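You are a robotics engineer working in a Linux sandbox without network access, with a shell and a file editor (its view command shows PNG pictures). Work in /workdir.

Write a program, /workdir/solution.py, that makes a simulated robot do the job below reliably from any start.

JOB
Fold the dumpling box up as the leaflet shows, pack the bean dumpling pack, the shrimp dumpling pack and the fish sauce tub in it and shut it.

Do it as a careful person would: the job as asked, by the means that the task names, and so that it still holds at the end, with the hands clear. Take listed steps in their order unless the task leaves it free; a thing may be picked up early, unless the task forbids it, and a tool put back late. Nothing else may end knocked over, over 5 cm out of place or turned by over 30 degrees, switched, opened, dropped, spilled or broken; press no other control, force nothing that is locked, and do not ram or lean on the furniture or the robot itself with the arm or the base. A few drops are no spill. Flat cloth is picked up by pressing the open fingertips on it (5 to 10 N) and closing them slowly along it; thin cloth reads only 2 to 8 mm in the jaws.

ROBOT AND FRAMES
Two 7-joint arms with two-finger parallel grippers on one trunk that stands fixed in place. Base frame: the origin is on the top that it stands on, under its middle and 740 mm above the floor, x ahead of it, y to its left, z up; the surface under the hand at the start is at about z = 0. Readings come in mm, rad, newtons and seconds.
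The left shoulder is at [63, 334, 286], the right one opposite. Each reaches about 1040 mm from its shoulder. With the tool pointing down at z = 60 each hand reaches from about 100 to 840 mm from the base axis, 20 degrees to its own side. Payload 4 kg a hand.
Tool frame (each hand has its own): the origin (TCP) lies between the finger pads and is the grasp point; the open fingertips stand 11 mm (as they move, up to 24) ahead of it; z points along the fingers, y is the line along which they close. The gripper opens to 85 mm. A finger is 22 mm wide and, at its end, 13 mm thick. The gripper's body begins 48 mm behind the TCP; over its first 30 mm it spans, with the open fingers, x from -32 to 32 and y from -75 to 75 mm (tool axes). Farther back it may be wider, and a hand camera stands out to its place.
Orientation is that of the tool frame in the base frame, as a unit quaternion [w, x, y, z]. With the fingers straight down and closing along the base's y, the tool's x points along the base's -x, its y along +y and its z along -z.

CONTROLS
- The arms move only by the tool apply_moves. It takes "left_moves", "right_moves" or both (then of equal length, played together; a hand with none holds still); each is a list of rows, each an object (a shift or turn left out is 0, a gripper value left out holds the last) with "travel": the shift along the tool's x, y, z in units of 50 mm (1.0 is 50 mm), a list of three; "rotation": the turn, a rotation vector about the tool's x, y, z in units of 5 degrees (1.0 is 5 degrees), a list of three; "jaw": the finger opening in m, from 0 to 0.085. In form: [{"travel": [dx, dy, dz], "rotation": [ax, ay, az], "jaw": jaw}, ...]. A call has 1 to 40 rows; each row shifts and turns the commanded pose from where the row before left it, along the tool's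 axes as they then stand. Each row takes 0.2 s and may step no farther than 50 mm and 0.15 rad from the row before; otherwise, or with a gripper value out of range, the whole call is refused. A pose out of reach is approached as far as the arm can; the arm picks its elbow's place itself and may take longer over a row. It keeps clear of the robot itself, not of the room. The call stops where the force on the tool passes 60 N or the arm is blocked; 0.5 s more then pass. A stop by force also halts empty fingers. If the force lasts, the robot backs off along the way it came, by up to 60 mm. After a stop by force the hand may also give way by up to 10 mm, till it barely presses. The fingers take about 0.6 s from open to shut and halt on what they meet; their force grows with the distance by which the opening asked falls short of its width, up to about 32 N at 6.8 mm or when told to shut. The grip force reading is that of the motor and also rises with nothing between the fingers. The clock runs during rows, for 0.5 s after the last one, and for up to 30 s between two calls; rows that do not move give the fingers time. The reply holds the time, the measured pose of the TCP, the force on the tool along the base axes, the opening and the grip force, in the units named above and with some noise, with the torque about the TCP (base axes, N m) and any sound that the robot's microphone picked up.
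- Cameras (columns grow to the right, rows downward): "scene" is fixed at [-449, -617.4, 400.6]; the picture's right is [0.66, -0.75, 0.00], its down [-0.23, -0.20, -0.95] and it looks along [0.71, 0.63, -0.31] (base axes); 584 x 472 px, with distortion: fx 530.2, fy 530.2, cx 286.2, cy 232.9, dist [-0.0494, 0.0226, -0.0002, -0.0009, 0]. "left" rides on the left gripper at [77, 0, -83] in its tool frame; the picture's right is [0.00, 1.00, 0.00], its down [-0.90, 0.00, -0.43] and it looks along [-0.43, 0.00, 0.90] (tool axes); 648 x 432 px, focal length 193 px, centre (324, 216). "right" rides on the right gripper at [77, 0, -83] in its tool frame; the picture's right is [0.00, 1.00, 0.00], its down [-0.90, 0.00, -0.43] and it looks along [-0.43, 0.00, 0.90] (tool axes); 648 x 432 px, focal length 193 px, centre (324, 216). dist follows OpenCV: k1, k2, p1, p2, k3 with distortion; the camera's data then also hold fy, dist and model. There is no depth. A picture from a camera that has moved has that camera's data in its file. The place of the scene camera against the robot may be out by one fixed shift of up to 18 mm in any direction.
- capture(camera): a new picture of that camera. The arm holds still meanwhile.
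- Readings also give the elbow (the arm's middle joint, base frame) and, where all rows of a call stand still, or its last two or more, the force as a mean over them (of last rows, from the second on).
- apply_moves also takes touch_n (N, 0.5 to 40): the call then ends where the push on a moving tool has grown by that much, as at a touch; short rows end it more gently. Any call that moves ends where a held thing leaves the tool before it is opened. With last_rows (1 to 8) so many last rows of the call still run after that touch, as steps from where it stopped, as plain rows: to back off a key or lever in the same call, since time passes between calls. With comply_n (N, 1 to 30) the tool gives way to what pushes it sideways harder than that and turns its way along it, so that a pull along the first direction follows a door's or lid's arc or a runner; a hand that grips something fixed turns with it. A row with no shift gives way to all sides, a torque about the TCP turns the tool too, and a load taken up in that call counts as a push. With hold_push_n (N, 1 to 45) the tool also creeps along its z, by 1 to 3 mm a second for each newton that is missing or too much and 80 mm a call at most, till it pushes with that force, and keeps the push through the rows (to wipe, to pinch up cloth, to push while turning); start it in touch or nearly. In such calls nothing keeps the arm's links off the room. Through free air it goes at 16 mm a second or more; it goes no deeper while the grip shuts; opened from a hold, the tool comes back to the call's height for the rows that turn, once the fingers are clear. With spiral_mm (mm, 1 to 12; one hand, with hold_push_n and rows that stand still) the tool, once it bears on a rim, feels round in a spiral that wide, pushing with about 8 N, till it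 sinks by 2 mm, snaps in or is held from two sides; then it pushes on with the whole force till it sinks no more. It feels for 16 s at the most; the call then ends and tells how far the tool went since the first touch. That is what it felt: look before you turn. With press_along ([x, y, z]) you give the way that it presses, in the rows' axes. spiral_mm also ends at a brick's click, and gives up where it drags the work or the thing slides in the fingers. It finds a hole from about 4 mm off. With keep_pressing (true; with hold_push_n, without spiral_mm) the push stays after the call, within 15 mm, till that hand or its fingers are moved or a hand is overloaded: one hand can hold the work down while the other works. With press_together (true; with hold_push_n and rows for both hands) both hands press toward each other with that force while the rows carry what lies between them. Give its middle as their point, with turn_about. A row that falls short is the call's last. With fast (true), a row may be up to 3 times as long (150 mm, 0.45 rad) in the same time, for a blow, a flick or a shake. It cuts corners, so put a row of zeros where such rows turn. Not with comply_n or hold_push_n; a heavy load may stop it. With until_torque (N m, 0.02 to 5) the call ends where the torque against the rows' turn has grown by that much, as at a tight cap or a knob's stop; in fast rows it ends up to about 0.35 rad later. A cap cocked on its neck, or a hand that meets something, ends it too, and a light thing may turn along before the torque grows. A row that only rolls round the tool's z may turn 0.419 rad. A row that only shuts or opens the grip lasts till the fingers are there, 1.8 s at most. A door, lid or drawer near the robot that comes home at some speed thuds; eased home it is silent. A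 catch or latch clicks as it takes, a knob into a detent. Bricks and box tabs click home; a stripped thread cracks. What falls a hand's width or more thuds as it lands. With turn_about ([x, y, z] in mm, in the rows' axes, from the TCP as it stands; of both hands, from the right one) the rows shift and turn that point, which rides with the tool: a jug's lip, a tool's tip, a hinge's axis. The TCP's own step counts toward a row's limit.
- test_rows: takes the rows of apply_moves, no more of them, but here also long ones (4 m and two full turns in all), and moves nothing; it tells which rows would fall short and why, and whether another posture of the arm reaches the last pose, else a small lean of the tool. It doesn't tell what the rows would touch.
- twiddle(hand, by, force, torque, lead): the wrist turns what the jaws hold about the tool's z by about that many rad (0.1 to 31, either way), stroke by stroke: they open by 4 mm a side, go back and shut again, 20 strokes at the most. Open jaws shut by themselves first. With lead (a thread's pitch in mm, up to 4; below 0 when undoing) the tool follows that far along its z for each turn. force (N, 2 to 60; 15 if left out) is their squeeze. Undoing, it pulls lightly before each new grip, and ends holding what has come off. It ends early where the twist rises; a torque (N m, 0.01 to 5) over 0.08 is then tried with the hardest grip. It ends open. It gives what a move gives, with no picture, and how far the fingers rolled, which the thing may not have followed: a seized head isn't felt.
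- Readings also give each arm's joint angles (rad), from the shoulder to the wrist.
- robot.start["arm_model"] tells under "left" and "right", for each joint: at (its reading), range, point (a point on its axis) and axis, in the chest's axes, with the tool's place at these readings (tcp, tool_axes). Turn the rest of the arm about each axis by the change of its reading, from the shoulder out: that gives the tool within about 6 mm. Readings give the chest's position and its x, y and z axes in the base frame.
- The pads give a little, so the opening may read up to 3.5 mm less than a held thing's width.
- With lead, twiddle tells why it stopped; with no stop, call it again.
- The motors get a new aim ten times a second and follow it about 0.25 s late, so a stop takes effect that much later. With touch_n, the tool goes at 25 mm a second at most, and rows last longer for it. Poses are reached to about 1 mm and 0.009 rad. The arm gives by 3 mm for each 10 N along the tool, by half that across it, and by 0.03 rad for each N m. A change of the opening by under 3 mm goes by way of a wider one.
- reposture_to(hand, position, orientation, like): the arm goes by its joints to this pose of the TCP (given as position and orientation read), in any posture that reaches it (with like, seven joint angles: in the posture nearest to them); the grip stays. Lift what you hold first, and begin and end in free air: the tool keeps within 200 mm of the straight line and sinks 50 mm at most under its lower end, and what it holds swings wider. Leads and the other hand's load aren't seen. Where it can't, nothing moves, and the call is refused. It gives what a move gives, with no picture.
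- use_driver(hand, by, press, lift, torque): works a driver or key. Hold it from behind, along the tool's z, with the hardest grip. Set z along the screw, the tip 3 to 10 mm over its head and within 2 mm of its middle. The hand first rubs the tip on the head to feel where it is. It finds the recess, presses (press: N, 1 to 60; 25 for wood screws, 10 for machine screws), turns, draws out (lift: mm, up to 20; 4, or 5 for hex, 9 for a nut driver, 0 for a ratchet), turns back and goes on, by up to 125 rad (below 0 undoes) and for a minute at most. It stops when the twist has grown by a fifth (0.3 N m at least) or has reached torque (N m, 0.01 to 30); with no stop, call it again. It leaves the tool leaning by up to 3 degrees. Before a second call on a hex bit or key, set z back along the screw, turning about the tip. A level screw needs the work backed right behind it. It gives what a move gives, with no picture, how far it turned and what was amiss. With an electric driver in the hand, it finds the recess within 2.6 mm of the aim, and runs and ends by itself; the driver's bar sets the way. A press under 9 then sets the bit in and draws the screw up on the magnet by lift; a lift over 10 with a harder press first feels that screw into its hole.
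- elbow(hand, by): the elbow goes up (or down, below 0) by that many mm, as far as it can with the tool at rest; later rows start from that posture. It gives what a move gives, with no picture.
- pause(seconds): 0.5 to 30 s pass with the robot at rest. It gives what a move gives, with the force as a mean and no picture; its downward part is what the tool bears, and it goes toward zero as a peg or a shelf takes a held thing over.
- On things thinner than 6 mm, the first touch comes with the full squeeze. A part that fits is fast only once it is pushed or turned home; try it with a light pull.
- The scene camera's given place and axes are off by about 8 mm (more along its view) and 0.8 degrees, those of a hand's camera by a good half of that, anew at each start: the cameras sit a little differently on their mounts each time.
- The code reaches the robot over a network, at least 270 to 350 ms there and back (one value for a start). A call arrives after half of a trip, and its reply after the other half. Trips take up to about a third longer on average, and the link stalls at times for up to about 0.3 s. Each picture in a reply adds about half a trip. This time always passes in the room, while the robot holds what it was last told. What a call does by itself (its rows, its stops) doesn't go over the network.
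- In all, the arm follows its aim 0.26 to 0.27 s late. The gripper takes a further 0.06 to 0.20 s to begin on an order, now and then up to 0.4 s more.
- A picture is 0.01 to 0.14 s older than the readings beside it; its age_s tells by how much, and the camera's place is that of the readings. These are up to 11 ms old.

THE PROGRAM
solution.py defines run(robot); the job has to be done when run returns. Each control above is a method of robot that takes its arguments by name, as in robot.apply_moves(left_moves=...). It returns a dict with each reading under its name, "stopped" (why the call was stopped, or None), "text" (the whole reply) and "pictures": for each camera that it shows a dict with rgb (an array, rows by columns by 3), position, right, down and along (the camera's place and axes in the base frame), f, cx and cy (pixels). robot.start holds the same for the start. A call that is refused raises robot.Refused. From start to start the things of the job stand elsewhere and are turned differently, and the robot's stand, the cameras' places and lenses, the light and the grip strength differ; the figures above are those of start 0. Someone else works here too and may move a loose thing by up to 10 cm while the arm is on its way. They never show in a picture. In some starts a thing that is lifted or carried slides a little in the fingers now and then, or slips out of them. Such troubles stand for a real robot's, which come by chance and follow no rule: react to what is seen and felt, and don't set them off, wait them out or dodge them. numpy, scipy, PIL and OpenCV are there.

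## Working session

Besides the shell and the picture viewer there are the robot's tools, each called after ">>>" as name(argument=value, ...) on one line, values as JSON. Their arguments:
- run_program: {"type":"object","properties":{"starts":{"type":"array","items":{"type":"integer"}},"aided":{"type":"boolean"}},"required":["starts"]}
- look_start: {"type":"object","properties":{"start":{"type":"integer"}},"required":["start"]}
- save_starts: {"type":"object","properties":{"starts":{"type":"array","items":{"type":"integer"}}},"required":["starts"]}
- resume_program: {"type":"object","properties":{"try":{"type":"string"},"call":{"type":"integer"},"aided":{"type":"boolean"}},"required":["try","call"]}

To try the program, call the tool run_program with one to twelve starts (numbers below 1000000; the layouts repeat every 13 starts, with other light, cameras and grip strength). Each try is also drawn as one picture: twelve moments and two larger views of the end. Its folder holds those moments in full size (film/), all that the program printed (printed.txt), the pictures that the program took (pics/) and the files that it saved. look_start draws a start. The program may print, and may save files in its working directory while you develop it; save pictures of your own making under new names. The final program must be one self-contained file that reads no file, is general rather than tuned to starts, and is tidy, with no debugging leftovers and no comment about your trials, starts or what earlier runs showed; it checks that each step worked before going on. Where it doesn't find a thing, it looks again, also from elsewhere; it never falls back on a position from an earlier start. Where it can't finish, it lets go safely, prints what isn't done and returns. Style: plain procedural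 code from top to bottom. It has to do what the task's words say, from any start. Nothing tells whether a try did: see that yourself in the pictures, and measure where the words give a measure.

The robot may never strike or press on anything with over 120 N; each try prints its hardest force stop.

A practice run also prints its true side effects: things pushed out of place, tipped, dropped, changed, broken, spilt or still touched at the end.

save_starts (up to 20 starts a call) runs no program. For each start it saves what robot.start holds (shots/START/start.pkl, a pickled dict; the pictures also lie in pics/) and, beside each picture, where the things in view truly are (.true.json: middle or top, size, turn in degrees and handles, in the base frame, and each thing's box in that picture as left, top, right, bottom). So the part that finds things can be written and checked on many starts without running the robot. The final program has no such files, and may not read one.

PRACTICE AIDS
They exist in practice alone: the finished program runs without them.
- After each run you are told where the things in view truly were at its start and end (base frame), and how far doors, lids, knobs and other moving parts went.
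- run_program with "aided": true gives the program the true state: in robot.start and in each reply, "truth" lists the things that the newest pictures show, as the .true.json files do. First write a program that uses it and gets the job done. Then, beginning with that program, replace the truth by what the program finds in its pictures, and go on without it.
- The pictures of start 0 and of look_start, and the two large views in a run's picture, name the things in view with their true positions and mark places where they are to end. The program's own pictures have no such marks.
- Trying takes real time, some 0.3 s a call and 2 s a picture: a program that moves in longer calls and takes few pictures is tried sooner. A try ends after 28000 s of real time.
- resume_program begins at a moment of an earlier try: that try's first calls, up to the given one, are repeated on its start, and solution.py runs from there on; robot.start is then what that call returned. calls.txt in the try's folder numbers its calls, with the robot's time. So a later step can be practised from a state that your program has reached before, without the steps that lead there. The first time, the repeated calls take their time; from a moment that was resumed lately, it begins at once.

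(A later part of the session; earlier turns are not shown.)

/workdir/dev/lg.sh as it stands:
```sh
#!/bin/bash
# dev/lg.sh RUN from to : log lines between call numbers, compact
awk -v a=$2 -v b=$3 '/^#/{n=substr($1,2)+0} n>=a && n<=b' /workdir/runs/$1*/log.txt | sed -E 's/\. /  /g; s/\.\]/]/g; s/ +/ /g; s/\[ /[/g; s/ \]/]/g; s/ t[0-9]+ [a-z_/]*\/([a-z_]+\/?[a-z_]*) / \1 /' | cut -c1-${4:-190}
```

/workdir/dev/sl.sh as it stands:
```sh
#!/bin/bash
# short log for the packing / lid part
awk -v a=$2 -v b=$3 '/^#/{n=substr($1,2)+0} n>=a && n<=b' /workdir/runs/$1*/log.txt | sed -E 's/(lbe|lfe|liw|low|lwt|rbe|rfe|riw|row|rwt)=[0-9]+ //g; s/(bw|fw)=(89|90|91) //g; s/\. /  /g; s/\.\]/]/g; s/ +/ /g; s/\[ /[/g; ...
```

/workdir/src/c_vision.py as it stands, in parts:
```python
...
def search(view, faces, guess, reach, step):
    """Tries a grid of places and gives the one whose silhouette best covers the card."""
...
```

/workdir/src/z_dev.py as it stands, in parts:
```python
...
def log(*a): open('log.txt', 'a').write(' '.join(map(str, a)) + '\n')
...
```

```bash
cd /workdir; cat src/e_pack.py src/f_shut.py
```

```text
# ---------------------------------------------------------------- packing

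def hand_points(jaw):
    """Points on the outside of a hand, with its camera and wrist, in the tool's frame."""
    tip = tip_length(jaw)
    plates = [(-11, 11, jaw / 2, tip), (-11, 11, jaw / 2 + 13, tip), (-14, 14, jaw / 2 + 30, -25), (-20, 20, 75, -50),
              (-20, 20, 75, -80), (35, 97, 20, -68), (35, 97, 20, -115), (0, 78, 46, -160), (0, 78, 46, -195)]
    points = [(x, s * y, z) for x0, x1, y, z in plates for x in np.linspace(x0, x1, 3) for s in (-1, 1)]
    return np.array(points + [(48 * cos(a), 48 * sin(a), z) for z in range(-310, -100, 50) for a in range(0, 360, 30)])


def clearance(pose, others):
    """How far the open left hand stays from the right arm's base, the mast, the wall, the leaflet, the box and other items."""
    x, y, z = (hand_points(85) @ axes(pose).T + pose[:3]).T
    gaps = [np.hypot(x - SHOULDER[0], y + SHOULDER[1]) - np.interp(z, [170, 230], [50, 70]),
            np.hypot(x + 10, y) - 50, np.maximum(np.hypot(np.maximum(x - 30, 0), y) - 40, z - 120),
            STATE['wall'] - x - np.interp(z, [200, 280], [5, 35]),
            np.max([y - 70, (STATE['wall'] - 225 - x) * cos(30) + z * sin(30), z - 265], axis=0)]
    blocks = [(place, ITEMS[name], ITEM_HEIGHT) for name, place in others.items()]
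    for place, size, height in blocks + [(BOX, (110, 174), 70)] * bool(FOLDS):
        outside = abs((np.c_[x, y] - place[:2]) @ turn(place[2])) - vec(*size) / 2
        gap_to_block = np.maximum(outside.max(1), z - height)
        gaps.append(np.where(gap_to_block > 0, gap_to_block + 8, gap_to_block))
    return np.min(gaps)


def hub(spin, z=170):
    """A pose among the items in which the left hand can turn freely."""
    return vec(180, -90, z, spin, 0, 0)


def grasp_pose(place, level, spin, lean, width):
    """The hand round an item that lies at that level. In the box it has to lean to its camera's side."""
    return tip_at(0, 0, level + 3.5 + 11 * abs(sin(lean)), 0, -lean, jaw=width, place=place + [0, 0, spin])


def choose_grasp(name, items):
    """The grasp with the most room and the least lean: its pose, its lean and the width that it spans."""
    others = {other: place for other, place in items.items() if other != name}
    options = []
    for spin in range(-360, 361, 15 if 'tub' in name else 90):
        width = ITEMS[name][spin % 180 == 0]
        for lean in (7, 13, 19, 25, 31, -7, -19, -31):
            pose = grasp_pose(items[name], 0, spin, lean, width)
            distance, heading = wrist_from_shoulder('left', pose)
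            if 8 < pose[3] - heading < 352 and 280 < distance < 720:
                way = [*np.linspace(hub(pose[3]), backed(pose, 100), 4), backed(pose, 50), pose]
                room = min(clearance(step, others) for step in way)
                options.append((min(room, 25) - 0.5 * abs(lean) - 20 * (lean < 0) - 0.4 * width, room, pose, lean, width))
    options = [option for option in options if option[1] > 0]
    require(options, f'there is no room to grasp the {name}')
    trace('grasp', max(options, key=lambda option: option[0]))  #DEV
    return max(options, key=lambda option: option[0])[2:]


def spot_items(view, middle, reach):
    places = {name: spot_item(view, name, middle, reach) for name in ITEMS if name not in PACKED}
    return {name: place for name, place in places.items() if place is not None}


def find_items(name):
    """The places of the items on the table, from the first view that shows the named one, if any does."""
    for x, y, spin in ((160, -140, 0), (170, -90, 90), (190, -200, 200), (270, 110, 0), (270, 110, 200)):
        go('left', vec(x, y, 240, spin, 0, 0), jaw=85)
        items = spot_items(look(), (170, -80), 310)
        if name in items:
            break
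    return items


def holds(width):
    return abs(gap('left') - width) < 5


def pick_up(name, items):
    """Takes a last look from just above the item and lifts it. Gives the grasp's lean and width, or None."""
    pose = choose_grasp(name, items)[0]
    go('left', [hub(AIM['left'][3], 200), hub(pose[3]), backed(pose, 100)], jaw=85)
    seen = spot_items(look(), items[name], 110)
    if name not in seen:
        return None
    pose, lean, width = choose_grasp(name, {**items, **seen})
    if np.linalg.norm(backed(pose, 100) - AIM['left']) > 20:
        go('left', [hub(AIM['left'][3]), hub(pose[3])])
    go('left', [backed(pose, 100), backed(pose, 45)])
    if go('left', pose, step=5, touch_n=4):
        grip('left', width - 8)
    grasped = holds(width) and np.linalg.norm(AIM['left'] - pose) < 5
    go('left', backed(AIM['left'], 60), jaw=None if grasped else 85, step=15)
    go('left', [backed(pose, 100), hub(pose[3], 130)], step=25)
    return (lean, width) if grasped and holds(width) else None


def set_down(place, level, lean, width):
    """Lowers the held item onto what lies at that level and lets go, unless it was lost on the way."""
    pose = grasp_pose(place, level, 0, lean, width)
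    go('left', moved(pose, z=85 - level), step=25)
    if holds(width):
        go('left', moved(pose, z=14), step=15, rest=0)
        go('left', pose, step=3, touch_n=3)
        grip('left', min(width + 12, 85))
        go('left', moved(pose, z=85 - level), step=20, rest=0)


def put_aside(name, items, lean, width):
    """Sets the held item down where the table is free."""
    others = {other: place for other, place in items.items() if other != name}

    def room(spot):
        distances = [np.linalg.norm((spot - place)[:2]) - 80 for place in others.values()]
        return min([clearance(grasp_pose(spot, 0, 0, lean, width), others)] + distances)

    spot = max((vec(x, y, spin) for x in (120, 155, 190) for y in (-140, -185, -230) for spin in (0, 180)), key=room)
    go('left', hub(spot[2], 130), rest=0)
    set_down(spot, 0, lean, width)
    go('left', hub(spot[2], 200), rest=0)


def park_right_hand():
    go('right', [np.r_[300, min(AIM['right'][1], 190), 320, AIM['right'][3], 0, 0], vec(300, -200, 330, -180, 0, 0),
                 vec(330, -540, 330, -180, 0, 0)])


def clear_blank():
    """An item that lies on the blank is put on the table beside it."""
    for _ in range(4):
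        go('left', vec(250, 150, 240, 180, 0, 0), jaw=85)
        view = look()
        blank = silhouette(view, box_faces(FOLDS), BOX)
        on_blank = [name for name, place in spot_items(view, BOX, 300).items()
                    if sample(blank, project(view, vec(place[0], place[1], 2)[None])) > 0]
        if not on_blank:
            return
        park_right_hand()
        items = find_items(on_blank[0])
        grasp = pick_up(on_blank[0], items) if on_blank[0] in items else None
        if grasp:
            put_aside(on_blank[0], items, *grasp)
    raise RuntimeError('the blank could not be cleared')


def lies_in_box(name, level):
    for u, spin in ((-25, 350), (-35, 270)):
        go('left', at(u, 0, 170, spin, -10), jaw=85)
        view = look()
        if any(spot_item(view, name, BOX, 45, z + ITEM_HEIGHT) is not None for z in np.arange(level, 0, -ITEM_HEIGHT)):
            return True
    return False


def pack_item(name):
    """Stacks the item in the middle of the box. One that slips away is searched for and taken again."""
    level = 2 + ITEM_HEIGHT * len(PACKED)
    gate = [vec(220, 110, 120, 230, 0, 0), vec(STATE['wall'] - 130, BOX[1] - 160, 120, 320, 0, 0)]
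    for _ in range(6):
        go('left', moved(gate[1], z=110), rest=0)
        items = find_items(name)
        grasp = pick_up(name, items) if name in items else None
        if grasp and grasp[0] > 0:
            go('left', [hub(180, 130)] + gate, step=30, rest=0)
            set_down(at(3, 0, 0, 352)[[0, 1, 3]], level, max(10, min(grasp[0], 18 + level / 3)), grasp[1])
        else:
            if grasp:
                put_aside(name, items, *grasp)
            go('left', [hub(180, 230), moved(gate[1], z=110)], rest=0)
        if lies_in_box(name, level):
            PACKED.append(name)
            return
    raise RuntimeError(f'the {name} could not be put in the box')


def pack_items():
    park_right_hand()
    for name in ITEMS:
        pack_item(name)
    look_at_box()


# ---------------------------------------------------------------- shutting

def steady_box(hand, lean):
    """Pinches the front wall from the side, so that the hand is out of the lid's way."""
    pose = tip_at(-53.5, SIGN[hand] * 48, 51, SIGN[hand] * 270, 0, SIGN[hand] * lean)
    go(hand, [at(-90, SIGN[hand] * 170, 200, spin) for spin in (AIM[hand][3], SIGN[hand] * 270)] + [backed(pose, 80)], jaw=40)
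    go(hand, pose, step=20)
    grip(hand, 0)
    require(gap(hand) > 1, 'the front wall could not be gripped')


def release_box(hand):
    grip(hand, 30)
    go(hand, backed(AIM[hand], 90), rest=0)


def slide_box(off_wall, *hands):
    forward = STATE['wall'] - 54 - off_wall - BOX[0]
    move({hand: moved(AIM[hand], x=forward) for hand in hands}, step=15)
    BOX[0] += forward


def crease_wing(hand):
    """Sweeps a wing forward and presses it flat on the lid, against the wall, so that it stays square to the lid."""
    s, holder = SIGN[hand], OTHER[hand]

    def behind(angle, off=0, z=108):
        normal, radius = vec(cos(angle), s * sin(angle), 0), np.interp(angle, [0, 180], [46, 32])
        hinge = vec(np.interp(angle, [0, 40], [68, 53.5]), s * 77.5, z)
        return touching(hinge + radius * vec(-sin(angle), s * cos(angle), 0) + (1 + off) * normal, normal,
                        FORWARD[hand], np.interp(angle, [60, 180], [-12, -25]), s * 23)

    beside = at(-60, s * 150, 210, FORWARD[hand])
    go(hand, [at(-60, s * 180, 210, AIM[hand][3]), beside], rest=0)
    FOLDS[hand + ' wing'] = 100
    for _ in range(3):
        slide_box(80, holder)
        go(hand, [moved(behind(0, 12, 190), y=s * 40), moved(behind(0, 12), y=s * 30)], jaw=0)
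        go(hand, [behind(0, 10)] + [behind(angle) for angle in range(10, 91, 10)], step=10)
        slide_box(-1, hand, holder)
        go(hand, [behind(angle) for angle in range(100, 171, 10)] + [behind(178, 2)], step=10, rest=0)
        bear(hand, (1, 0, 0), 6, 2, 8)
        go(hand, [behind(angle, 4) for angle in (160, 140, 120, 100)] + [behind(90, 30), behind(90, 40, 170)], step=20, rest=0)
        slide_box(0, holder)
        go(hand, beside, jaw=85)
        if panel_angle(look(hand), hand + ' wing', range(0, 101, 20)) > 50:
            return
    raise RuntimeError(f'the {hand} wing would not stay folded')


def crease_wings():
    go('right', [vec(300, -200, 330, -180, 0, 0), vec(STATE['wall'] - 170, BOX[1] - 190, 300, -225, 0, 0)], rest=0)
    go('left', at(-40, 180, 210, 300), rest=0)
    steady_box('right', 15)
    crease_wing('left')
    steady_box('left', 35)
    release_box('right')
    crease_wing('right')


def lid_spot(v, lid, along, tuck=0, down=0):
    """A spot so far along the lid and down the tuck flap, on their outside, when they stand at these angles."""
    u, z = vec(53.5, 68) + turn(lid) @ (vec(0, along) + turn(tuck) @ vec(1, down))
    return vec(u, v, z)


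def on_lid(lid, off=0):
    normal = vec(cos(lid), 0, sin(lid))
    return touching(lid_spot(25, lid, 78) + off * normal, normal, 360, -16, 20)


def on_tuck(lid, tuck, off=0):
    normal = vec(cos(lid + tuck), 0, sin(lid + tuck))
    return touching(lid_spot(-20, lid, 104.5, tuck, 48) + off * normal, normal, 0, np.interp(lid + tuck, [20, 98], [-12, -22]), -25)


def crease_tuck_flap():
    """Pinches the tuck flap and bends it forward, not so far that it loses the spring that will hold the lid."""
    def pinching(tuck, back=0, tilt=None):
        frame = rotation(0, 7 - tuck if tilt is None else tilt, 0) @ axes(vec(0, 0, 0, -90, 0, -28))
        return backed(pose_of(at(*lid_spot(-15, -7, 104.5, tuck, 34) + [8, 0, 0])[:3], frame, -90), TIP + back)

    slide_box(85, 'left')
    go('right', [at(-20, -170, 260, spin, 0, -15) for spin in (AIM['right'][3], -90)], rest=0)
    for jaw in (60, 85):
        go('right', pinching(15, 60, -20), jaw=jaw)
        go('right', pinching(15, 0, -20))
        go('right', pinching(22), jaw=0, rest=4)
        if gap('right') > 1:
            break
    require(gap('right') > 1, 'the tuck flap could not be gripped')
    go('right', [pinching(tuck) for tuck in range(25, 66, 5)], step=10)
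    go('right', [pinching(tuck) for tuck in (50, 40, 28)], rest=0)
    grip('right', 30)
    go('right', pinching(28, 55), rest=0)


def round_hinge(radius, elevation):
    """The right fingertips on a circle about the lid's hinge. Any card that lies inside it clears the front wall."""
    normal = vec(-cos(elevation), 0, sin(elevation))
    return touching(vec(53.5, -20, 68) + radius * normal, normal, 0, -22, -25)


def shut_lid():
    """One finger curls the tuck flap in behind the front wall while another brings the lid down."""
    go('right', [moved(on_tuck(-11, 31, 12), -10, -10, 45), on_tuck(-11, 31, 12)], jaw=0)
    go('right', [on_tuck(*angles) for angles in ((-7, 29), (12, 39), (21, 52), (22, 75))], step=8)
    slide_box(0, 'left', 'right')
    release_box('left')
    go('right', [round_hinge(112, 44), round_hinge(100, 42), round_hinge(98, 36), round_hinge(97, 30)], step=6)
    go('left', [at(-40, 190, 220, spin, 0, 20) for spin in (270, 360)] + [moved(on_lid(36, 6), y=50, z=60), on_lid(36, 6)], jaw=0)
    elevations = (25, 20, 15, 11)
    move({'left': [on_lid(66 - elevation) for elevation in elevations],
          'right': [round_hinge(97, elevation) for elevation in elevations]}, step=5)
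    go('left', on_lid(68), step=3)
    shift('right', -60, -30, 10, rest=0)
    go('left', [on_lid(lid) for lid in (72, 78, 84, 88, 91)], step=4)
    go('left', on_lid(85, 8), step=5, rest=0)
    go('left', backed(AIM['left'], 70), rest=0)
    go('right', at(-150, -190, 240, -45), rest=0)
    FOLDS.update({'lid': 90, 'tuck flap': 90})
    require(panel_angle(look_at_box(), 'lid', range(30, 91, 5)) >= 80, 'the lid did not stay shut')
```

```bash
cd /workdir; sed -i 's#runs/\$1\*/log.txt#runs/$1/log.txt#' dev/lg.sh dev/sl.sh; cat dev/pv.py dev/build.py; for s in 0 5 12 1; do echo == $s; grep -n "MARK\|clicks" runs/050_start$s/log.txt | tr '\n' ';'; echo; done
```

```text
import sys,pickle,glob,cv2,numpy as np
ims=[]
for a in sys.argv[1:]:
    d,n=a.split(':'); d=glob.glob('/workdir/runs/'+d+'*')[0]
    if n[0]=='f': im=cv2.imread(sorted(glob.glob(d+'/film/*'))[int(n[1:])])
    else: im=list(pickle.load(open('%s/p%03d.pkl'%(d,int(n)),'rb'))[0]['pictures'].values())[0]['rgb'][...,::-1].copy()
    ims.append(cv2.resize(im,(648,432)))
c=min(2,len(ims))
while len(ims)%c: ims.append(ims[0]*0)
cv2.imwrite('/workdir/tmp/a.png',np.vstack([np.hstack(ims[i:i+c]) for i in range(0,len(ims),c)]))
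"""build.py [final] | [RUN_DIR MARK body]"""
import sys, glob, re, ast
parts = sorted(glob.glob('/workdir/src/[a-y]_*.py'))
s = ''.join(open(p).read() for p in parts)
if sys.argv[1:] == ['final']:
    s = ''.join(l for l in s.splitlines(True) if not l.rstrip().endswith('#DEV'))
else:
    s += open('/workdir/src/z_dev.py').read()
    if len(sys.argv) == 2: s += '\ndef run(robot):\n    STATE.update(robot=robot, reply=robot.start)\n    try:\n        %s\n    except RuntimeError as e: print("FAULT", e)\n    mark("end")\n' % sys.argv[1]
    if len(sys.argv) > 2:
        d = glob.glob('/workdir/runs/' + sys.argv[1] + '*')[0]; n = int(sys.argv[2])
        s += '\ndef run(robot):\n    restore(robot, %r); DEV["n"] = %d\n    try:\n        %s\n    except RuntimeError as e: print("FAULT", e)\n    mark("end")\n' % (open('%s/state_%03d.pkl' % (d, n), 'rb').read(), n, sys.argv[3])
        print(d.split('/')[-1], [l for l in open(d + '/calls.txt') if l.split()[0] == str(n)])
ast.parse(s); open('/workdir/solution.py', 'w').write(s)
== 0
1:MARK 0 get_ready;6:MARK 4 find_blank;14:MARK 10 feel_wall;20:MARK 13 clear_blank;26:MARK 15 drag_blank;56:MARK 41 crease_back_ears;114:MARK 94 raise_back_wall;135:MARK 110 raise_front_wall;170:MARK 143 fold_front_ears;187:MARK 159 fold_sides;208:  >> clicks 2;248:  >> clicks 0;249:MARK 217 fault;
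== 5
1:MARK 0 get_ready;6:MARK 4 find_blank;14:MARK 10 feel_wall;20:MARK 13 clear_blank;26:MARK 15 drag_blank;56:MARK 41 crease_back_ears;117:MARK 97 raise_back_wall;136:MARK 111 raise_front_wall;167:MARK 140 fold_front_ears;184:MARK 156 fold_sides;205:  >> clicks 2;245:  >> clicks 0;246:MARK 214 fault;
== 12
1:MARK 0 get_ready;6:MARK 4 find_blank;14:MARK 10 feel_wall;20:MARK 13 clear_blank;26:MARK 15 drag_blank;55:MARK 40 crease_back_ears;114:MARK 94 raise_back_wall;134:MARK 109 raise_front_wall;165:MARK 138 fold_front_ears;182:MARK 154 fold_sides;203:  >> clicks 2;242:  >> clicks 0;243:MARK 211 fault;
== 1
1:MARK 0 get_ready;7:MARK 4 find_blank;15:MARK 10 feel_wall;21:MARK 13 clear_blank;27:MARK 15 drag_blank;56:MARK 40 crease_back_ears;121:MARK 100 raise_back_wall;141:MARK 115 raise_front_wall;171:MARK 143 fold_front_ears;188:MARK 159 fold_sides;215:  >> clicks 0;216:MARK 185 fault;
```

```bash
cd /workdir; python3 - <<'E'
import re
s=open('dev/pv.py').read()
s=s.replace("d=glob.glob('/workdir/runs/'+d+'*')[0]","d=sorted(glob.glob('/workdir/runs/'+d+'*'))[0]")
open('dev/pv.py','w').write(s)
s=open('dev/build.py').read()
s=s.replace("glob.glob('/workdir/runs/' + sys.argv[1] + '*')[0]","sorted(glob.glob('/workdir/runs/' + sys.argv[1] + '*'))[0]")
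open('dev/build.py','w').write(s)
E
dev/lg.sh 050_start0 159 217 215
```

```text
#159 let_go bw=89 fw=90 lbe=92 lfe=172 rbe=90 rfe=100 B[444 343 1] y-1 t0 | r [-58 -66.8 127.1] e[-1.9 0.3 1.2] F[0.2 -0.1 0.6] g40.4 
MARK 159 fold_sides
#160 raise_side_wall bw=89 fw=90 lbe=92 lfe=172 rbe=90 rfe=100 B[445 344 1] y0 t0 | r [-98.6 -162.3 130.1] e[1.4 -2.3 0.1] F[-0 -0.2 0.2] g0.0 
#161 raise_side_wall bw=88 fw=89 lbe=92 lfe=172 llw=2 low=8 lwt=1 l=2 rfe=100 B[441 346 17] y-1 t10 | l [-54.6 67.1 58.3] e[-1 0.7 2.2] F[-0.1 -0.7 0.2] g7.6 
#162 raise_side_wall bw=87 fw=89 lbe=92 lfe=172 llw=2 low=8 lwt=1 l=2 rfe=100 B[441 346 17] y-1 t10 | r [-84.7 -192.6 30.3] e[0.2 1.4 1.5] F[0.3 0 0] g0.0 
#163 raise_side_wall bw=88 fw=89 lbe=92 lfe=172 llw=1 low=8 lwt=1 l=2 rfe=100 B[443 347 17] y0 t10 | r [-59 -193.9 27.7] e[0.9 0.1 -1.1] F[-1.4 -0.4 -0.2] g0.0 
#164 raise_side_wall bw=88 fw=88 lbe=92 lfe=172 llw=1 rbe=90 rfe=100 riw=3 row=27 rwt=4 B[442 345 2] y0 t1 | r [-59.4 -186.4 48.3] e[0.5 -1.2 0.5] F[-1.9 -0.3 -1] g0.0 | l [-54.3 58 54.1] e[-0.8 1 2.1] F[0.5 0 0.8] 
#165 raise_side_wall bw=90 fw=88 lbe=92 lfe=172 llw=1 l=1 rfe=100 riw=3 row=27 rwt=4 B[445 345 2] y0 t0 | l [-51.4 58.2 53.1] e[-0.9 1.2 1.1] F[-0.5 0.9 -0.4] g7.6 
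#166 raise_side_wall bw=90 fw=88 lbe=92 lfe=172 rbe=90 rfe=100 riw=5 row=82 rwt=5 B[445 345 2] y0 t1 | r [-53.3 -105.6 121.6] e[0.1 -1.8 0.7] F[-0.2 -0.3 -0.2] g0.0 
#167 roll_inner_wall bw=90 fw=89 lbe=92 lfe=172 rbe=96 rfe=100 riw=11 row=90 rwt=74 B[444 345 1] y-1 t0 | r [-4.5 -44.9 100.8] e[-0.1 0.1 -0] F[0.7 -0.8 0.6] g0.0 
#168 roll_inner_wall bw=90 fw=89 lbe=92 lfe=172 rbe=93 rfe=100 riw=10 row=84 rwt=84 B[444 345 2] y-1 t0 | r [-4.2 -58.2 97.8] e[-0.4 -1.7 0.6] F[-0.3 0.2 0.6] g34.7 
#169 roll_inner_wall bw=90 fw=89 lbe=92 lfe=172 rbe=93 rfe=100 riw=9 row=80 rwt=89 B[444 345 1] y-1 t0 | r [-1.8 -73.8 89.6] e[-0.1 -0.8 -0.8] F[0.5 -0.2 0.4] g71.9 
#170 roll_inner_wall bw=90 fw=89 lbe=92 lfe=172 rbe=93 rfe=101 riw=52 row=84 rwt=64 B[444 345 1] y-1 t0 | r [-1.4 -73.4 71.4] e[0.5 0.6 0.5] F[-0 1.7 2.8] g70.4 
#171 roll_inner_wall bw=89 fw=89 lbe=92 lfe=172 rbe=90 rfe=90 riw=73 row=86 rwt=58 B[444 345 2] y-1 t0 | r [-3.1 -67.4 64.2] e[0.3 0.6 0.4] F[0.1 0.8 0.4] g46.5 
#172 roll_inner_wall bw=90 fw=89 lbe=92 lfe=172 rbe=89 rfe=90 riw=70 row=89 rwt=81 B[444 345 2] y-1 t0 | r [-5.5 -72.9 51.5] e[-1.5 1.1 0.2] F[0.2 0.5 0.1] g34.1 
#173 roll_inner_wall bw=90 fw=89 lbe=92 lfe=172 rbe=89 rfe=90 riw=78 row=89 rwt=87 B[444 345 2] y-1 t0 | r [-4.9 -78.1 48.7] e[-0.7 -0.1 0.3] F[-0.2 0.4 -0.3] g20.6 
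#174 roll_inner_wall bw=89 fw=89 lbe=92 lfe=172 rbe=90 rfe=90 riw=103 row=90 rwt=77 B[445 345 2] y0 t1 | r [-4 -82.2 49.1] e[0.4 -0.2 0.3] F[-0.4 0 1.5] g6.4 
#175 roll_inner_wall bw=90 fw=89 lbe=92 lfe=172 rbe=90 rfe=90 riw=93 row=90 rwt=88 B[445 346 2] y0 t0 | r [-1.9 -81.5 38.2] e[2.5 0.5 7.4] F[0 -2.8 8.6] g6.4 ['heard: click, click']
#176 grip bw=90 fw=89 lbe=92 lfe=172 rbe=90 rfe=90 riw=93 row=90 rwt=87 B[444 345 2] y0 t0 | r [-2.4 -82.3 38.1] e[2 -0.3 7.3] F[0 -0.1 -0] g30.1 
#177 roll_inner_wall bw=90 fw=89 lbe=92 lfe=172 rbe=90 rfe=90 riw=93 row=90 rwt=87 B[444 345 2] y-1 t0 | r [-3.4 -79.5 120] e[0.2 2.6 -3.7] F[-0.2 -0.1 0.7] g30.1 
#178 roll_inner_wall bw=90 fw=89 lbe=92 lfe=172 rbe=90 rfe=90 riw=93 row=90 rwt=87 B[444 345 2] y-1 t0 | r [-4.7 -82.4 112] e[0.3 0.6 -1.5] F[-0 -0 -0.1] g0.0 
#179 roll_inner_wall bw=90 fw=89 lbe=92 lfe=172 rbe=90 rfe=90 riw=93 row=90 rwt=87 B[444 345 2] y-1 t0 | r [-15.1 -83.4 132.2] e[-0.1 -0.4 -1.3] F[0.6 -0.4 -1.2] g0.0 
 >> clicks 2
#180 hold_front_wall bw=90 fw=89 lbe=92 lfe=172 rbe=90 rfe=90 riw=93 row=90 rwt=87 B[444 345 2] y-1 t0 | r [-54.4 -64.6 118.9] e[0.1 0.4 -1.1] F[0.4 0 -1] g29.7 
#181 hold_front_wall bw=90 fw=89 lbe=92 lfe=172 rbe=90 rfe=90 riw=93 row=90 rwt=87 B[444 345 2] y-1 t0 
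#182 hold_front_wall bw=90 fw=89 lbe=92 lfe=172 llw=1 rbe=90 rfe=90 riw=93 row=90 rwt=87 B[444 345 2] y0 t0 | r [-55.4 -57.7 53.3] e[-0.9 -2.7 1.3] F[-0.5 0.2 -0.1] g29.7 
#183 grip bw=90 fw=89 lbe=92 lfe=172 llw=1 low=-1 rbe=90 rfe=90 riw=93 row=90 rwt=87 B[444 345 2] y-1 t0 | r [-55.2 -57.7 53.5] e[-0.3 -1.6 1] F[1 0.5 -0] g1.7 
#184 hold_front_wall bw=90 fw=89 lbe=92 lfe=172 llw=1 rbe=90 rfe=90 riw=93 row=90 rwt=87 B[445 347 2] y0 t0 | r [-53.2 -56.4 53.4] e[-2.7 -1.4 1.4] F[-2.9 -3.8 3.4] g1.7 
#185 let_go bw=90 fw=89 lbe=92 lfe=172 llw=1 rbe=90 rfe=90 riw=92 row=90 rwt=87 B[445 348 2] y0 t1 | l [-52 59.8 53.9] e[2 2.8 1.9] F[2.7 4.1 -2.7] g7.6 
#186 grip bw=90 fw=89 lbe=92 lfe=157 rbe=90 rfe=90 riw=92 row=90 rwt=87 B[446 348 2] y0 t0 | l [-53.9 56.9 53.6] e[0.1 -0.1 1.6] F[0.6 0.8 -0.2] g40.6 
#187 let_go bw=90 fw=89 lbe=92 lfe=104 llw=1 rbe=90 rfe=90 riw=92 row=90 rwt=87 B[446 348 2] y0 t0 | l [-56.9 67.6 128.7] e[-1 0.2 1.8] F[-0.3 0.1 0.7] g40.6 
#188 find_box bw=90 fw=89 lbe=92 lfe=104 rbe=90 rfe=90 riw=92 row=90 rwt=87 B[446 348 2] y0 t0 | l [-82.9 61.7 239.6] e[-3.3 2.1 -0.4] F[-0.7 -0.1 1.1] g85.4 
#189 PIC fold_sides/look_at_box/find_box
 >> box [444.3 347.9 -0.4]
#190 raise_side_wall bw=90 fw=89 lfe=104 llw=1 rbe=90 rfe=90 riw=92 row=90 rwt=87 B[446 348 2] y0 t0 | l [-98.8 160.5 129.4] e[1.2 0.5 -0.6] F[-0.1 0.2 -0.1] g0.0 
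#191 raise_side_wall bw=90 fw=89 lfe=104 rbe=90 rfe=90 riw=92 row=90 rwt=87 B[445 348 17] y0 t11 | r [-53.2 -67.9 57.4] e[-0.1 0.9 1.6] F[-1.3 1.4 3.4] g1.7 
#192 raise_side_wall bw=90 fw=89 lfe=104 rbe=90 rfe=90 riw=92 row=90 rwt=87 B[445 348 17] y0 t11 | l [-83.5 197 28.3] e[1.4 -0.3 -0.3] F[0.4 0.7 -0.6] g0.0 
#193 raise_side_wall bw=90 fw=89 lfe=104 rbe=90 rfe=90 riw=92 row=90 rwt=87 B[445 348 17] y0 t11 | l [-60.1 195.3 28.5] e[-0.3 -2 -0.1] F[-0.1 -1.2 0.1] g0.0 
#194 raise_side_wall bw=90 fw=89 lfe=104 liw=3 low=26 lwt=4 rbe=90 rfe=90 riw=92 row=90 rwt=87 B[445 349 2] y0 t1 | l [-60.4 187.8 48.4] e[-0.5 -0.7 0.9] F[-1.2 0.7 -0.7] g0.0 | r [-53.6 -58.2 53.8] e[-0.4 1.1 1.8] 
#195 raise_side_wall bw=90 fw=89 lfe=104 liw=4 low=26 lwt=4 rbe=90 rfe=90 riw=92 row=90 rwt=87 B[445 349 2] y0 t1 | r [-53.4 -58.3 53.8] e[-3.2 1 1.8] F[-2.9 0.1 6.5] g1.7 
#196 raise_side_wall fw=89 lbe=92 lfe=104 liw=5 llw=1 low=84 lwt=5 rbe=90 rfe=90 riw=92 row=90 rwt=87 B[446 349 2] y0 t1 | l [-52.9 103.3 122.8] e[0.4 -0.4 1.9] F[0.1 0.4 0.7] g0.0 
#197 roll_inner_wall fw=89 lbe=95 lfe=104 liw=11 llw=1 low=90 lwt=73 rfe=90 riw=92 row=90 rwt=87 B[446 349 1] y0 t0 | l [-4.3 44.3 101.8] e[0.1 -0.7 1] F[0.2 0 0.9] g0.0 
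#198 roll_inner_wall fw=89 lbe=92 lfe=104 liw=10 llw=1 low=84 lwt=84 rfe=90 riw=92 row=90 rwt=87 B[446 349 1] y0 t0 | l [-3.3 56.5 98.8] e[0.6 -0 1.6] F[-0.5 -0.2 0.9] g34.9 
#199 roll_inner_wall fw=89 lbe=92 lfe=104 liw=9 llw=1 low=80 lwt=88 rbe=90 rfe=90 riw=92 row=90 rwt=87 B[446 349 1] y0 t0 | l [-2.2 72.2 91.6] e[-0.5 -0.8 1.2] F[0 0 0.1] g72.0 
#200 roll_inner_wall fw=89 lbe=92 lfe=104 liw=65 llw=1 low=82 lwt=50 rbe=90 rfe=90 riw=92 row=90 rwt=87 B[446 349 1] y0 t0 | l [-2.6 74.2 72.9] e[-0.8 0.2 2] F[0.1 -1.8 4.3] g70.9 
#201 roll_inner_wall fw=90 lbe=92 lfe=106 liw=118 llw=1 low=88 lwt=3 rbe=90 rfe=90 riw=92 row=90 rwt=87 B[445 349 1] y0 t0 | l [-3.7 65.6 69.6] e[-0.2 -2.4 5.8] F[-2.1 -5.2 14.5] g49.6 
#202 roll_inner_wall bw=90 fw=90 lbe=92 lfe=92 liw=101 low=88 lwt=50 rbe=90 rfe=90 riw=92 row=90 rwt=87 B[445 349 2] y0 t1 | l [-2.7 74 51.4] e[1.2 -0 0.1] F[-0.5 -0.1 0.3] g32.6 ['stopped in row 5 (left hand): the 
#203 roll_inner_wall bw=90 fw=90 lbe=92 lfe=92 liw=100 low=88 lwt=51 rbe=90 rfe=90 riw=92 row=90 rwt=87 B[445 349 2] y0 t1 
#204 roll_inner_wall fw=90 lbe=91 lfe=91 liw=109 llw=1 low=89 lwt=56 rbe=90 rfe=90 riw=92 row=90 rwt=87 B[445 349 2] y0 t1 | l [-4.7 79 48.8] e[-0.4 1 0.4] F[0 -0.4 -0.1] g20.4 
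#205 roll_inner_wall fw=90 lbe=90 lfe=90 liw=118 llw=1 low=90 lwt=62 rbe=90 rfe=90 riw=92 row=90 rwt=87 B[445 348 2] y0 t1 | l [-4.3 83.3 49] e[0.1 1.3 0.2] F[0.7 1.7 0.1] g6.3 
#206 roll_inner_wall bw=90 fw=89 lbe=90 lfe=90 liw=113 low=90 lwt=67 rbe=90 rfe=90 riw=92 row=90 rwt=87 B[445 348 1] y0 t0 | l [-2.7 83.3 34.9] e[1.7 1.3 4.1] F[-0.2 2.6 8] g6.3 
#207 grip bw=90 fw=89 lbe=90 lfe=90 liw=108 low=89 lwt=60 rbe=90 rfe=90 riw=92 row=90 rwt=87 B[445 349 1] y0 t0 | l [-2.8 83.4 34.7] e[1.6 1.4 3.9] F[0.1 0.1 -0.1] g30.1 
#208 roll_inner_wall fw=89 lbe=89 lfe=89 liw=66 llw=1 low=51 lwt=30 rbe=90 rfe=90 riw=92 row=90 rwt=87 B[446 348 1] y0 t0 | l [-4.1 82.4 118.3] e[-0.3 -0.2 -4.1] F[-0.4 0.2 0.5] g30.1 
#209 roll_inner_wall fw=89 lbe=89 lfe=89 liw=60 llw=1 low=45 lwt=37 rbe=90 rfe=90 riw=92 row=90 rwt=87 B[445 348 1] y0 t0 | l [-4.7 85.7 113.5] e[0.3 2.7 0] F[0 3 3.4] g8.6 
#210 roll_inner_wall fw=89 lbe=89 lfe=89 liw=60 llw=1 low=37 lwt=52 rbe=90 rfe=90 riw=92 row=90 rwt=87 B[445 347 1] y0 t0 | l [-4.5 86.3 101] e[0.5 3.3 1.5] F[0.3 4 3.6] g9.0 
#211 roll_inner_wall fw=89 lbe=89 lfe=89 liw=77 llw=1 low=31 lwt=46 rbe=90 rfe=90 riw=92 row=90 rwt=87 B[445 349 1] y0 t0 | l [-5.5 83.1 94.6] e[-0.5 0.1 0.1] F[1.4 -0.1 0.4] g0.0 ['stopped in row 4 (left hand): the
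#212 roll_inner_wall fw=89 lbe=89 lfe=89 liw=78 llw=1 low=31 lwt=46 rbe=90 rfe=90 riw=92 row=90 rwt=87 B[445 349 1] y0 t0 
#213 roll_inner_wall fw=89 lbe=89 lfe=88 liw=79 llw=1 low=30 lwt=46 rbe=90 rfe=90 riw=92 row=90 rwt=87 B[445 349 1] y0 t0 | l [-4.9 83.2 92.5] e[0.1 0.2 0] F[-0.4 -0.3 2.6] g0.0 
#214 roll_inner_wall fw=89 lbe=89 lfe=87 liw=80 llw=1 low=29 lwt=46 rbe=90 rfe=90 riw=92 row=90 rwt=87 B[445 349 1] y0 t0 | l [-5.3 84.1 91.6] e[-0.3 1.1 1.1] F[0.6 0 4.1] g0.0 
#215 roll_inner_wall fw=89 lbe=89 lfe=88 liw=80 llw=1 low=29 lwt=46 rbe=90 rfe=90 riw=92 row=90 rwt=87 B[445 349 1] y0 t0 | l [-5.2 84.1 91.1] e[-0.2 1.1 2.6] F[-1.8 0.4 7.8] g0.0 
#216 roll_inner_wall fw=89 lbe=89 lfe=87 liw=80 llw=1 low=28 lwt=46 rbe=90 rfe=90 riw=92 row=90 rwt=87 B[445 349 1] y0 t0 | l [-5.2 84.4 90] e[-0.2 1.4 3.5] F[-3.5 0.1 11.5] g0.0 
#217 roll_inner_wall fw=89 lbe=89 lfe=90 liw=66 llw=1 lwt=30 rbe=90 rfe=90 riw=92 row=90 rwt=87 B[445 349 1] y0 t0 | l [-16 83.7 132.2] e[-1 0.7 -1.3] F[-0.7 0.7 1] g0.0 
 >> clicks 0
MARK 217 fault
```

```bash
cd /workdir; cat > dev/side.py <<'E'
import sys,re,glob
# compact view of the side-wall rolling
for run in sys.argv[1:]:
    print('==',run)
    L=open('/workdir/runs/%s/log.txt'%run).read().split('\n'); cur=None; out=[]
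    for l in L:
        if 'roll_inner_wall' not in l or not l.startswith('#'):
            if 'clicks' in l: print(cur,' | '.join(out),l); out=[]
            continue
        m=re.search(r'\| ([lr]) \[([^\]]*)\] e\[([^\]]*)\] F\[([^\]]*)\] g([\d.]+)',l)
        if not m: continue
        h=m.group(1); cur=h
        g=lambda k:(re.search(r' %s%s=(-?\d+)'%(h,k),l) or [0,'0'])[1]
        F=[float(x) for x in m.group(4).split()]
        out.append('%s/%s/%s e%s,%s F%.0f%s'%(g('ow'),g('wt'),g('iw'),g('fe'),g('be'),F[2],' CL' if 'click' in l else ''))
E
python3 dev/side.py 050_start{0,5,12,1,7,8,10,2,9,6}
```

```text
== 050_start0
r 90/74/11 e100,96 F1 | 84/84/10 e100,93 F1 | 80/89/9 e100,93 F0 | 84/64/52 e101,93 F3 | 86/58/73 e90,90 F0 | 89/81/70 e90,89 F0 | 89/87/78 e90,89 F-0 | 90/77/103 e90,90 F2 | 90/88/93 e90,90 F9 CL | 90/87/93 e90,90 F-0 | 90/87/93 e90,90 F1 | 90/87/93 e90,90 F-0 | 90/87/93 e90,90 F-1   >> clicks 2
l 90/73/11 e104,95 F1 | 84/84/10 e104,92 F1 | 80/88/9 e104,92 F0 | 82/50/65 e104,92 F4 | 88/3/118 e106,92 F14 | 88/50/101 e92,92 F0 | 89/56/109 e91,91 F-0 | 90/62/118 e90,90 F0 | 90/67/113 e90,90 F8 | 89/60/108 e90,90 F-0 | 51/30/66 e89,89 F0 | 45/37/60 e89,89 F3 | 37/52/60 e89,89 F4 | 31/46/77 e89,89 F0 | 30/46/79 e88,89 F3 | 29/46/80 e87,89 F4 | 29/46/80 e88,89 F8 | 28/46/80 e87,89 F12 | 0/30/66 e90,89 F1   >> clicks 0
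== 050_start5
r 90/73/11 e100,96 F0 | 85/83/10 e100,93 F1 | 75/93/9 e100,93 F1 | 79/41/74 e100,93 F5 | 89/25/98 e110,93 F7 | 88/68/82 e91,91 F0 | 89/77/87 e91,91 F1 | 90/72/108 e90,90 F0 | 90/87/93 e90,90 F16 CL | 90/86/93 e90,90 F0 | 90/86/93 e90,90 F0 | 90/86/93 e90,90 F0 | 90/86/93 e90,90 F0   >> clicks 2
l 90/70/11 e104,93 F0 | 84/82/10 e104,92 F0 | 79/88/10 e103,92 F0 | 83/44/73 e104,92 F5 | 87/6/116 e107,92 F17 | 88/48/99 e91,91 F-0 | 89/56/108 e90,90 F-0 | 90/63/117 e90,90 F0 | 90/72/109 e90,90 F11 | 89/63/106 e90,90 F0 | 51/32/66 e89,89 F1 | 40/36/71 e89,89 F0 | 33/41/81 e89,89 F0 | 32/42/82 e89,89 F1 | 32/42/82 e89,89 F3 | 32/42/82 e89,89 F9 | 32/42/82 e89,89 F13 | 32/42/83 e89,89 F18 | 0/32/65 e89,89 F0   >> clicks 0
== 050_start12
r 90/72/11 e100,94 F1 | 86/81/10 e100,92 F0 | 82/86/9 e100,92 F0 | 83/65/50 e99,92 F2 | 87/67/64 e92,92 F-0 | 89/83/67 e91,91 F0 | 89/90/75 e90,90 F0 | 90/74/106 e90,90 F2 | 90/88/93 e90,90 F15 CL | 90/88/92 e90,90 F0 | 90/87/92 e90,90 F1 | 90/87/92 e90,90 F-0 | 90/87/92 e90,90 F2   >> clicks 2
l 90/73/11 e103,0 F0 | 86/82/10 e103,93 F1 | 59/69/5 e103,93 F1 | 48/113/0 e103,87 F10 | 48/135/-25 e103,90 F29 | 32/159/-42 e90,86 F32 | 27/160/-40 e86,85 F26 | 26/160/-40 e86,85 F25 | 0/137/37 e97,97 F2 | 0/125/47 e95,95 F0 | 0/0/46 e98,98 F1 | 0/0/46 e98,98 F0 | 5/0/46 e98,98 F0 | 5/0/46 e98,98 F0 | 5/0/46 e98,98 F-0 | 5/0/46 e98,98 F0 | 5/0/46 e98,98 F0 | 5/0/46 e98,98 F0 | 0/0/0 e98,98 F-0   >> clicks 0
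== 050_start1
r 90/75/10 e100,95 F0 | 84/84/10 e100,93 F1 | 75/92/9 e100,93 F0 | 80/40/76 e101,93 F4 | 88/64/67 e93,93 F-0 | 89/78/71 e92,92 F0 | 89/86/78 e91,91 F-0 | 90/72/108 e90,90 F-0 | 90/87/93 e90,90 F12 | 90/87/93 e90,90 F2 CL | 90/87/93 e90,90 F1 | 90/87/93 e90,90 F-0 | 90/87/93 e90,90 F0 | 90/87/93 e90,90 F2 | 90/87/93 e90,90 F5 | 90/87/93 e90,90 F7 | 90/87/93 e90,90 F10 | 90/87/93 e90,90 F12 | 90/87/93 e90,90 F1   >> clicks 0
== 050_start7
r 90/72/11 e100,90 F1 | 87/80/10 e100,90 F0 | 80/88/9 e100,90 F0 | 83/61/56 e100,90 F2 | 87/66/64 e93,90 F-0 | 89/82/70 e91,90 F0 | 89/85/79 e90,89 F-0 | 90/73/107 e90,90 F2 | 90/86/94 e90,90 F7 | 90/86/94 e90,90 F0 | 90/86/94 e90,90 F0 | 90/86/94 e90,90 F-0 | 90/86/94 e90,90 F0 | 90/87/93 e90,90 F3 | 90/88/92 e90,90 F4 CL | 90/88/92 e90,90 F0   >> clicks 2
l 90/73/11 e103,0 F1 | 85/82/10 e103,92 F1 | 82/86/9 e103,92 F0 | 84/60/55 e105,92 F3 | 86/34/98 e91,90 F1 | 88/69/83 e90,90 F-0 | 89/75/91 e90,90 F0 | 90/74/107 e90,90 F0 | 90/89/92 e90,90 F8 CL | 90/88/92 e90,90 F-0 | 90/88/92 e90,0 F0 | 90/88/92 e90,90 F0 | 90/88/92 e90,0 F0   >> clicks 2
== 050_start8
r 90/74/10 e100,95 F0 | 86/83/10 e100,93 F0 | 80/89/9 e100,93 F0 | 83/58/59 e100,93 F2 | 88/65/65 e94,93 F-0 | 89/80/68 e92,92 F0 | 90/85/78 e91,91 F0 | 90/73/107 e90,90 F1 | 90/84/96 e90,90 F11 | 90/84/95 e90,90 F2 | 90/84/95 e90,90 F1 | 90/84/95 e90,90 F-0 | 90/84/95 e90,90 F-0 | 90/84/95 e90,90 F2 | 90/88/92 e90,90 F5 CL | 90/88/92 e90,90 F0   >> clicks 2
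l 90/72/11 e104,0 F1 | 83/84/10 e104,92 F1 | 82/87/9 e104,92 F0 | 84/56/61 e104,92 F4 | 86/38/94 e90,90 F1 | 88/71/83 e90,89 F0 | 89/76/90 e90,90 F0 | 90/74/106 e90,90 F1 | 90/88/92 e90,90 F10 CL | 90/87/92 e90,90 F0 | 90/87/92 e90,0 F1 | 90/87/92 e90,90 F0 | 90/87/92 e90,0 F0   >> clicks 2
== 050_start10
r 90/72/11 e100,96 F0 | 84/84/10 e100,92 F0 | 81/87/9 e100,92 F0 | 82/60/57 e100,92 F2 | 86/57/75 e91,90 F0 | 89/82/72 e90,90 F0 | 89/86/80 e90,90 F-0 | 90/76/104 e90,90 F2 | 90/89/91 e90,90 F11 CL | 90/88/91 e90,90 F0 | 90/88/91 e90,90 F0 | 90/88/91 e90,90 F0 | 90/88/91 e90,90 F1   >> clicks 2
l 90/73/10 e104,0 F2 | 88/80/10 e104,92 F1 | 85/84/9 e104,92 F0 | 86/70/44 e106,92 F3 | 86/62/68 e94,92 F0 | 89/80/71 e92,92 F0 | 89/84/80 e91,91 F0 | 90/76/104 e90,90 F0 | 90/89/92 e90,90 F12 CL | 90/88/92 e90,90 F-0 | 90/88/92 e90,0 F1 | 90/88/92 e90,90 F-0 | 90/88/92 e90,0 F1   >> clicks 2
== 050_start2
r 90/77/10 e100,98 F0 | 89/80/9 e100,92 F0 | 89/82/9 e100,92 F0 | 89/93/19 e101,92 F2 | 89/95/34 e94,92 F1 | 90/102/48 e93,92 F0 | 90/102/62 e92,92 F-0 | 90/73/107 e90,90 F2 | 90/89/92 e90,90 F14 CL | 90/89/92 e90,90 F0 | 90/89/92 e90,90 F1 | 90/89/92 e90,90 F0 | 90/89/92 e90,90 F-1   >> clicks 2
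l 90/73/11 e104,0 F0 | 84/84/10 e104,93 F0 | 83/86/9 e104,93 F0 | 87/54/63 e107,93 F4 | 86/50/85 e90,89 F0 | 89/73/81 e90,89 F0 | 89/80/89 e90,90 F-0 | 90/76/105 e90,90 F1 | 90/90/90 e90,90 F12 CL | 90/90/90 e90,90 F-0 | 90/90/90 e90,0 F1 | 90/90/90 e90,90 F-0 | 90/90/90 e90,0 F0   >> clicks 2
== 050_start9
r 90/73/11 e100,95 F0 | 85/83/10 e100,93 F0 | 85/85/8 e100,93 F0 | 85/77/38 e100,93 F2 | 87/77/53 e94,93 F0 | 89/94/56 e92,92 F0 | 90/102/62 e91,91 F1 | 90/73/107 e90,90 F4 | 90/90/91 e90,90 F17 CL | 90/90/91 e90,90 F0 | 90/90/91 e90,90 F1 | 90/90/91 e90,90 F-0 | 90/90/91 e90,90 F1   >> clicks 2
l 90/72/11 e104,0 F1 | 86/82/10 e104,93 F1 | 82/86/10 e104,93 F0 | 84/60/55 e105,93 F4 | 86/54/77 e93,92 F-0 | 88/70/82 e91,91 F0 | 89/76/89 e91,91 F0 | 90/76/105 e90,90 F-0 | 90/89/92 e90,90 F17 CL | 90/88/92 e90,90 F0 | 90/88/92 e90,0 F0 | 90/88/92 e90,90 F-0 | 90/88/92 e90,0 F-0   >> clicks 2
== 050_start6
r 90/75/11 e100,94 F-0 | 85/82/10 e100,93 F1 | 80/88/9 e100,93 F1 | 83/63/54 e100,93 F2 | 87/66/64 e93,93 F0 | 89/82/67 e92,92 F0 | 89/90/74 e91,91 F1 | 90/73/108 e90,90 F1 | 90/87/93 e90,90 F22 CL | 90/87/93 e90,90 F3 | 90/87/93 e90,90 F1 | 90/87/93 e90,90 F-0 | 90/87/93 e90,90 F-1   >> clicks 2
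l 90/74/11 e104,93 F1 | 86/82/10 e104,93 F0 | 81/86/9 e104,93 F1 | 83/58/58 e107,93 F4 | 88/4/120 e105,93 F11 | 90/50/91 e96,93 F-1 | 89/59/105 e91,91 F0 | 90/64/116 e90,90 F2 | 90/88/92 e90,90 F23 CL | 90/87/92 e90,90 F0 | 90/87/92 e90,90 F0 | 90/87/92 e90,90 F0 | 90/87/92 e90,0 F-0   >> clicks 2
```

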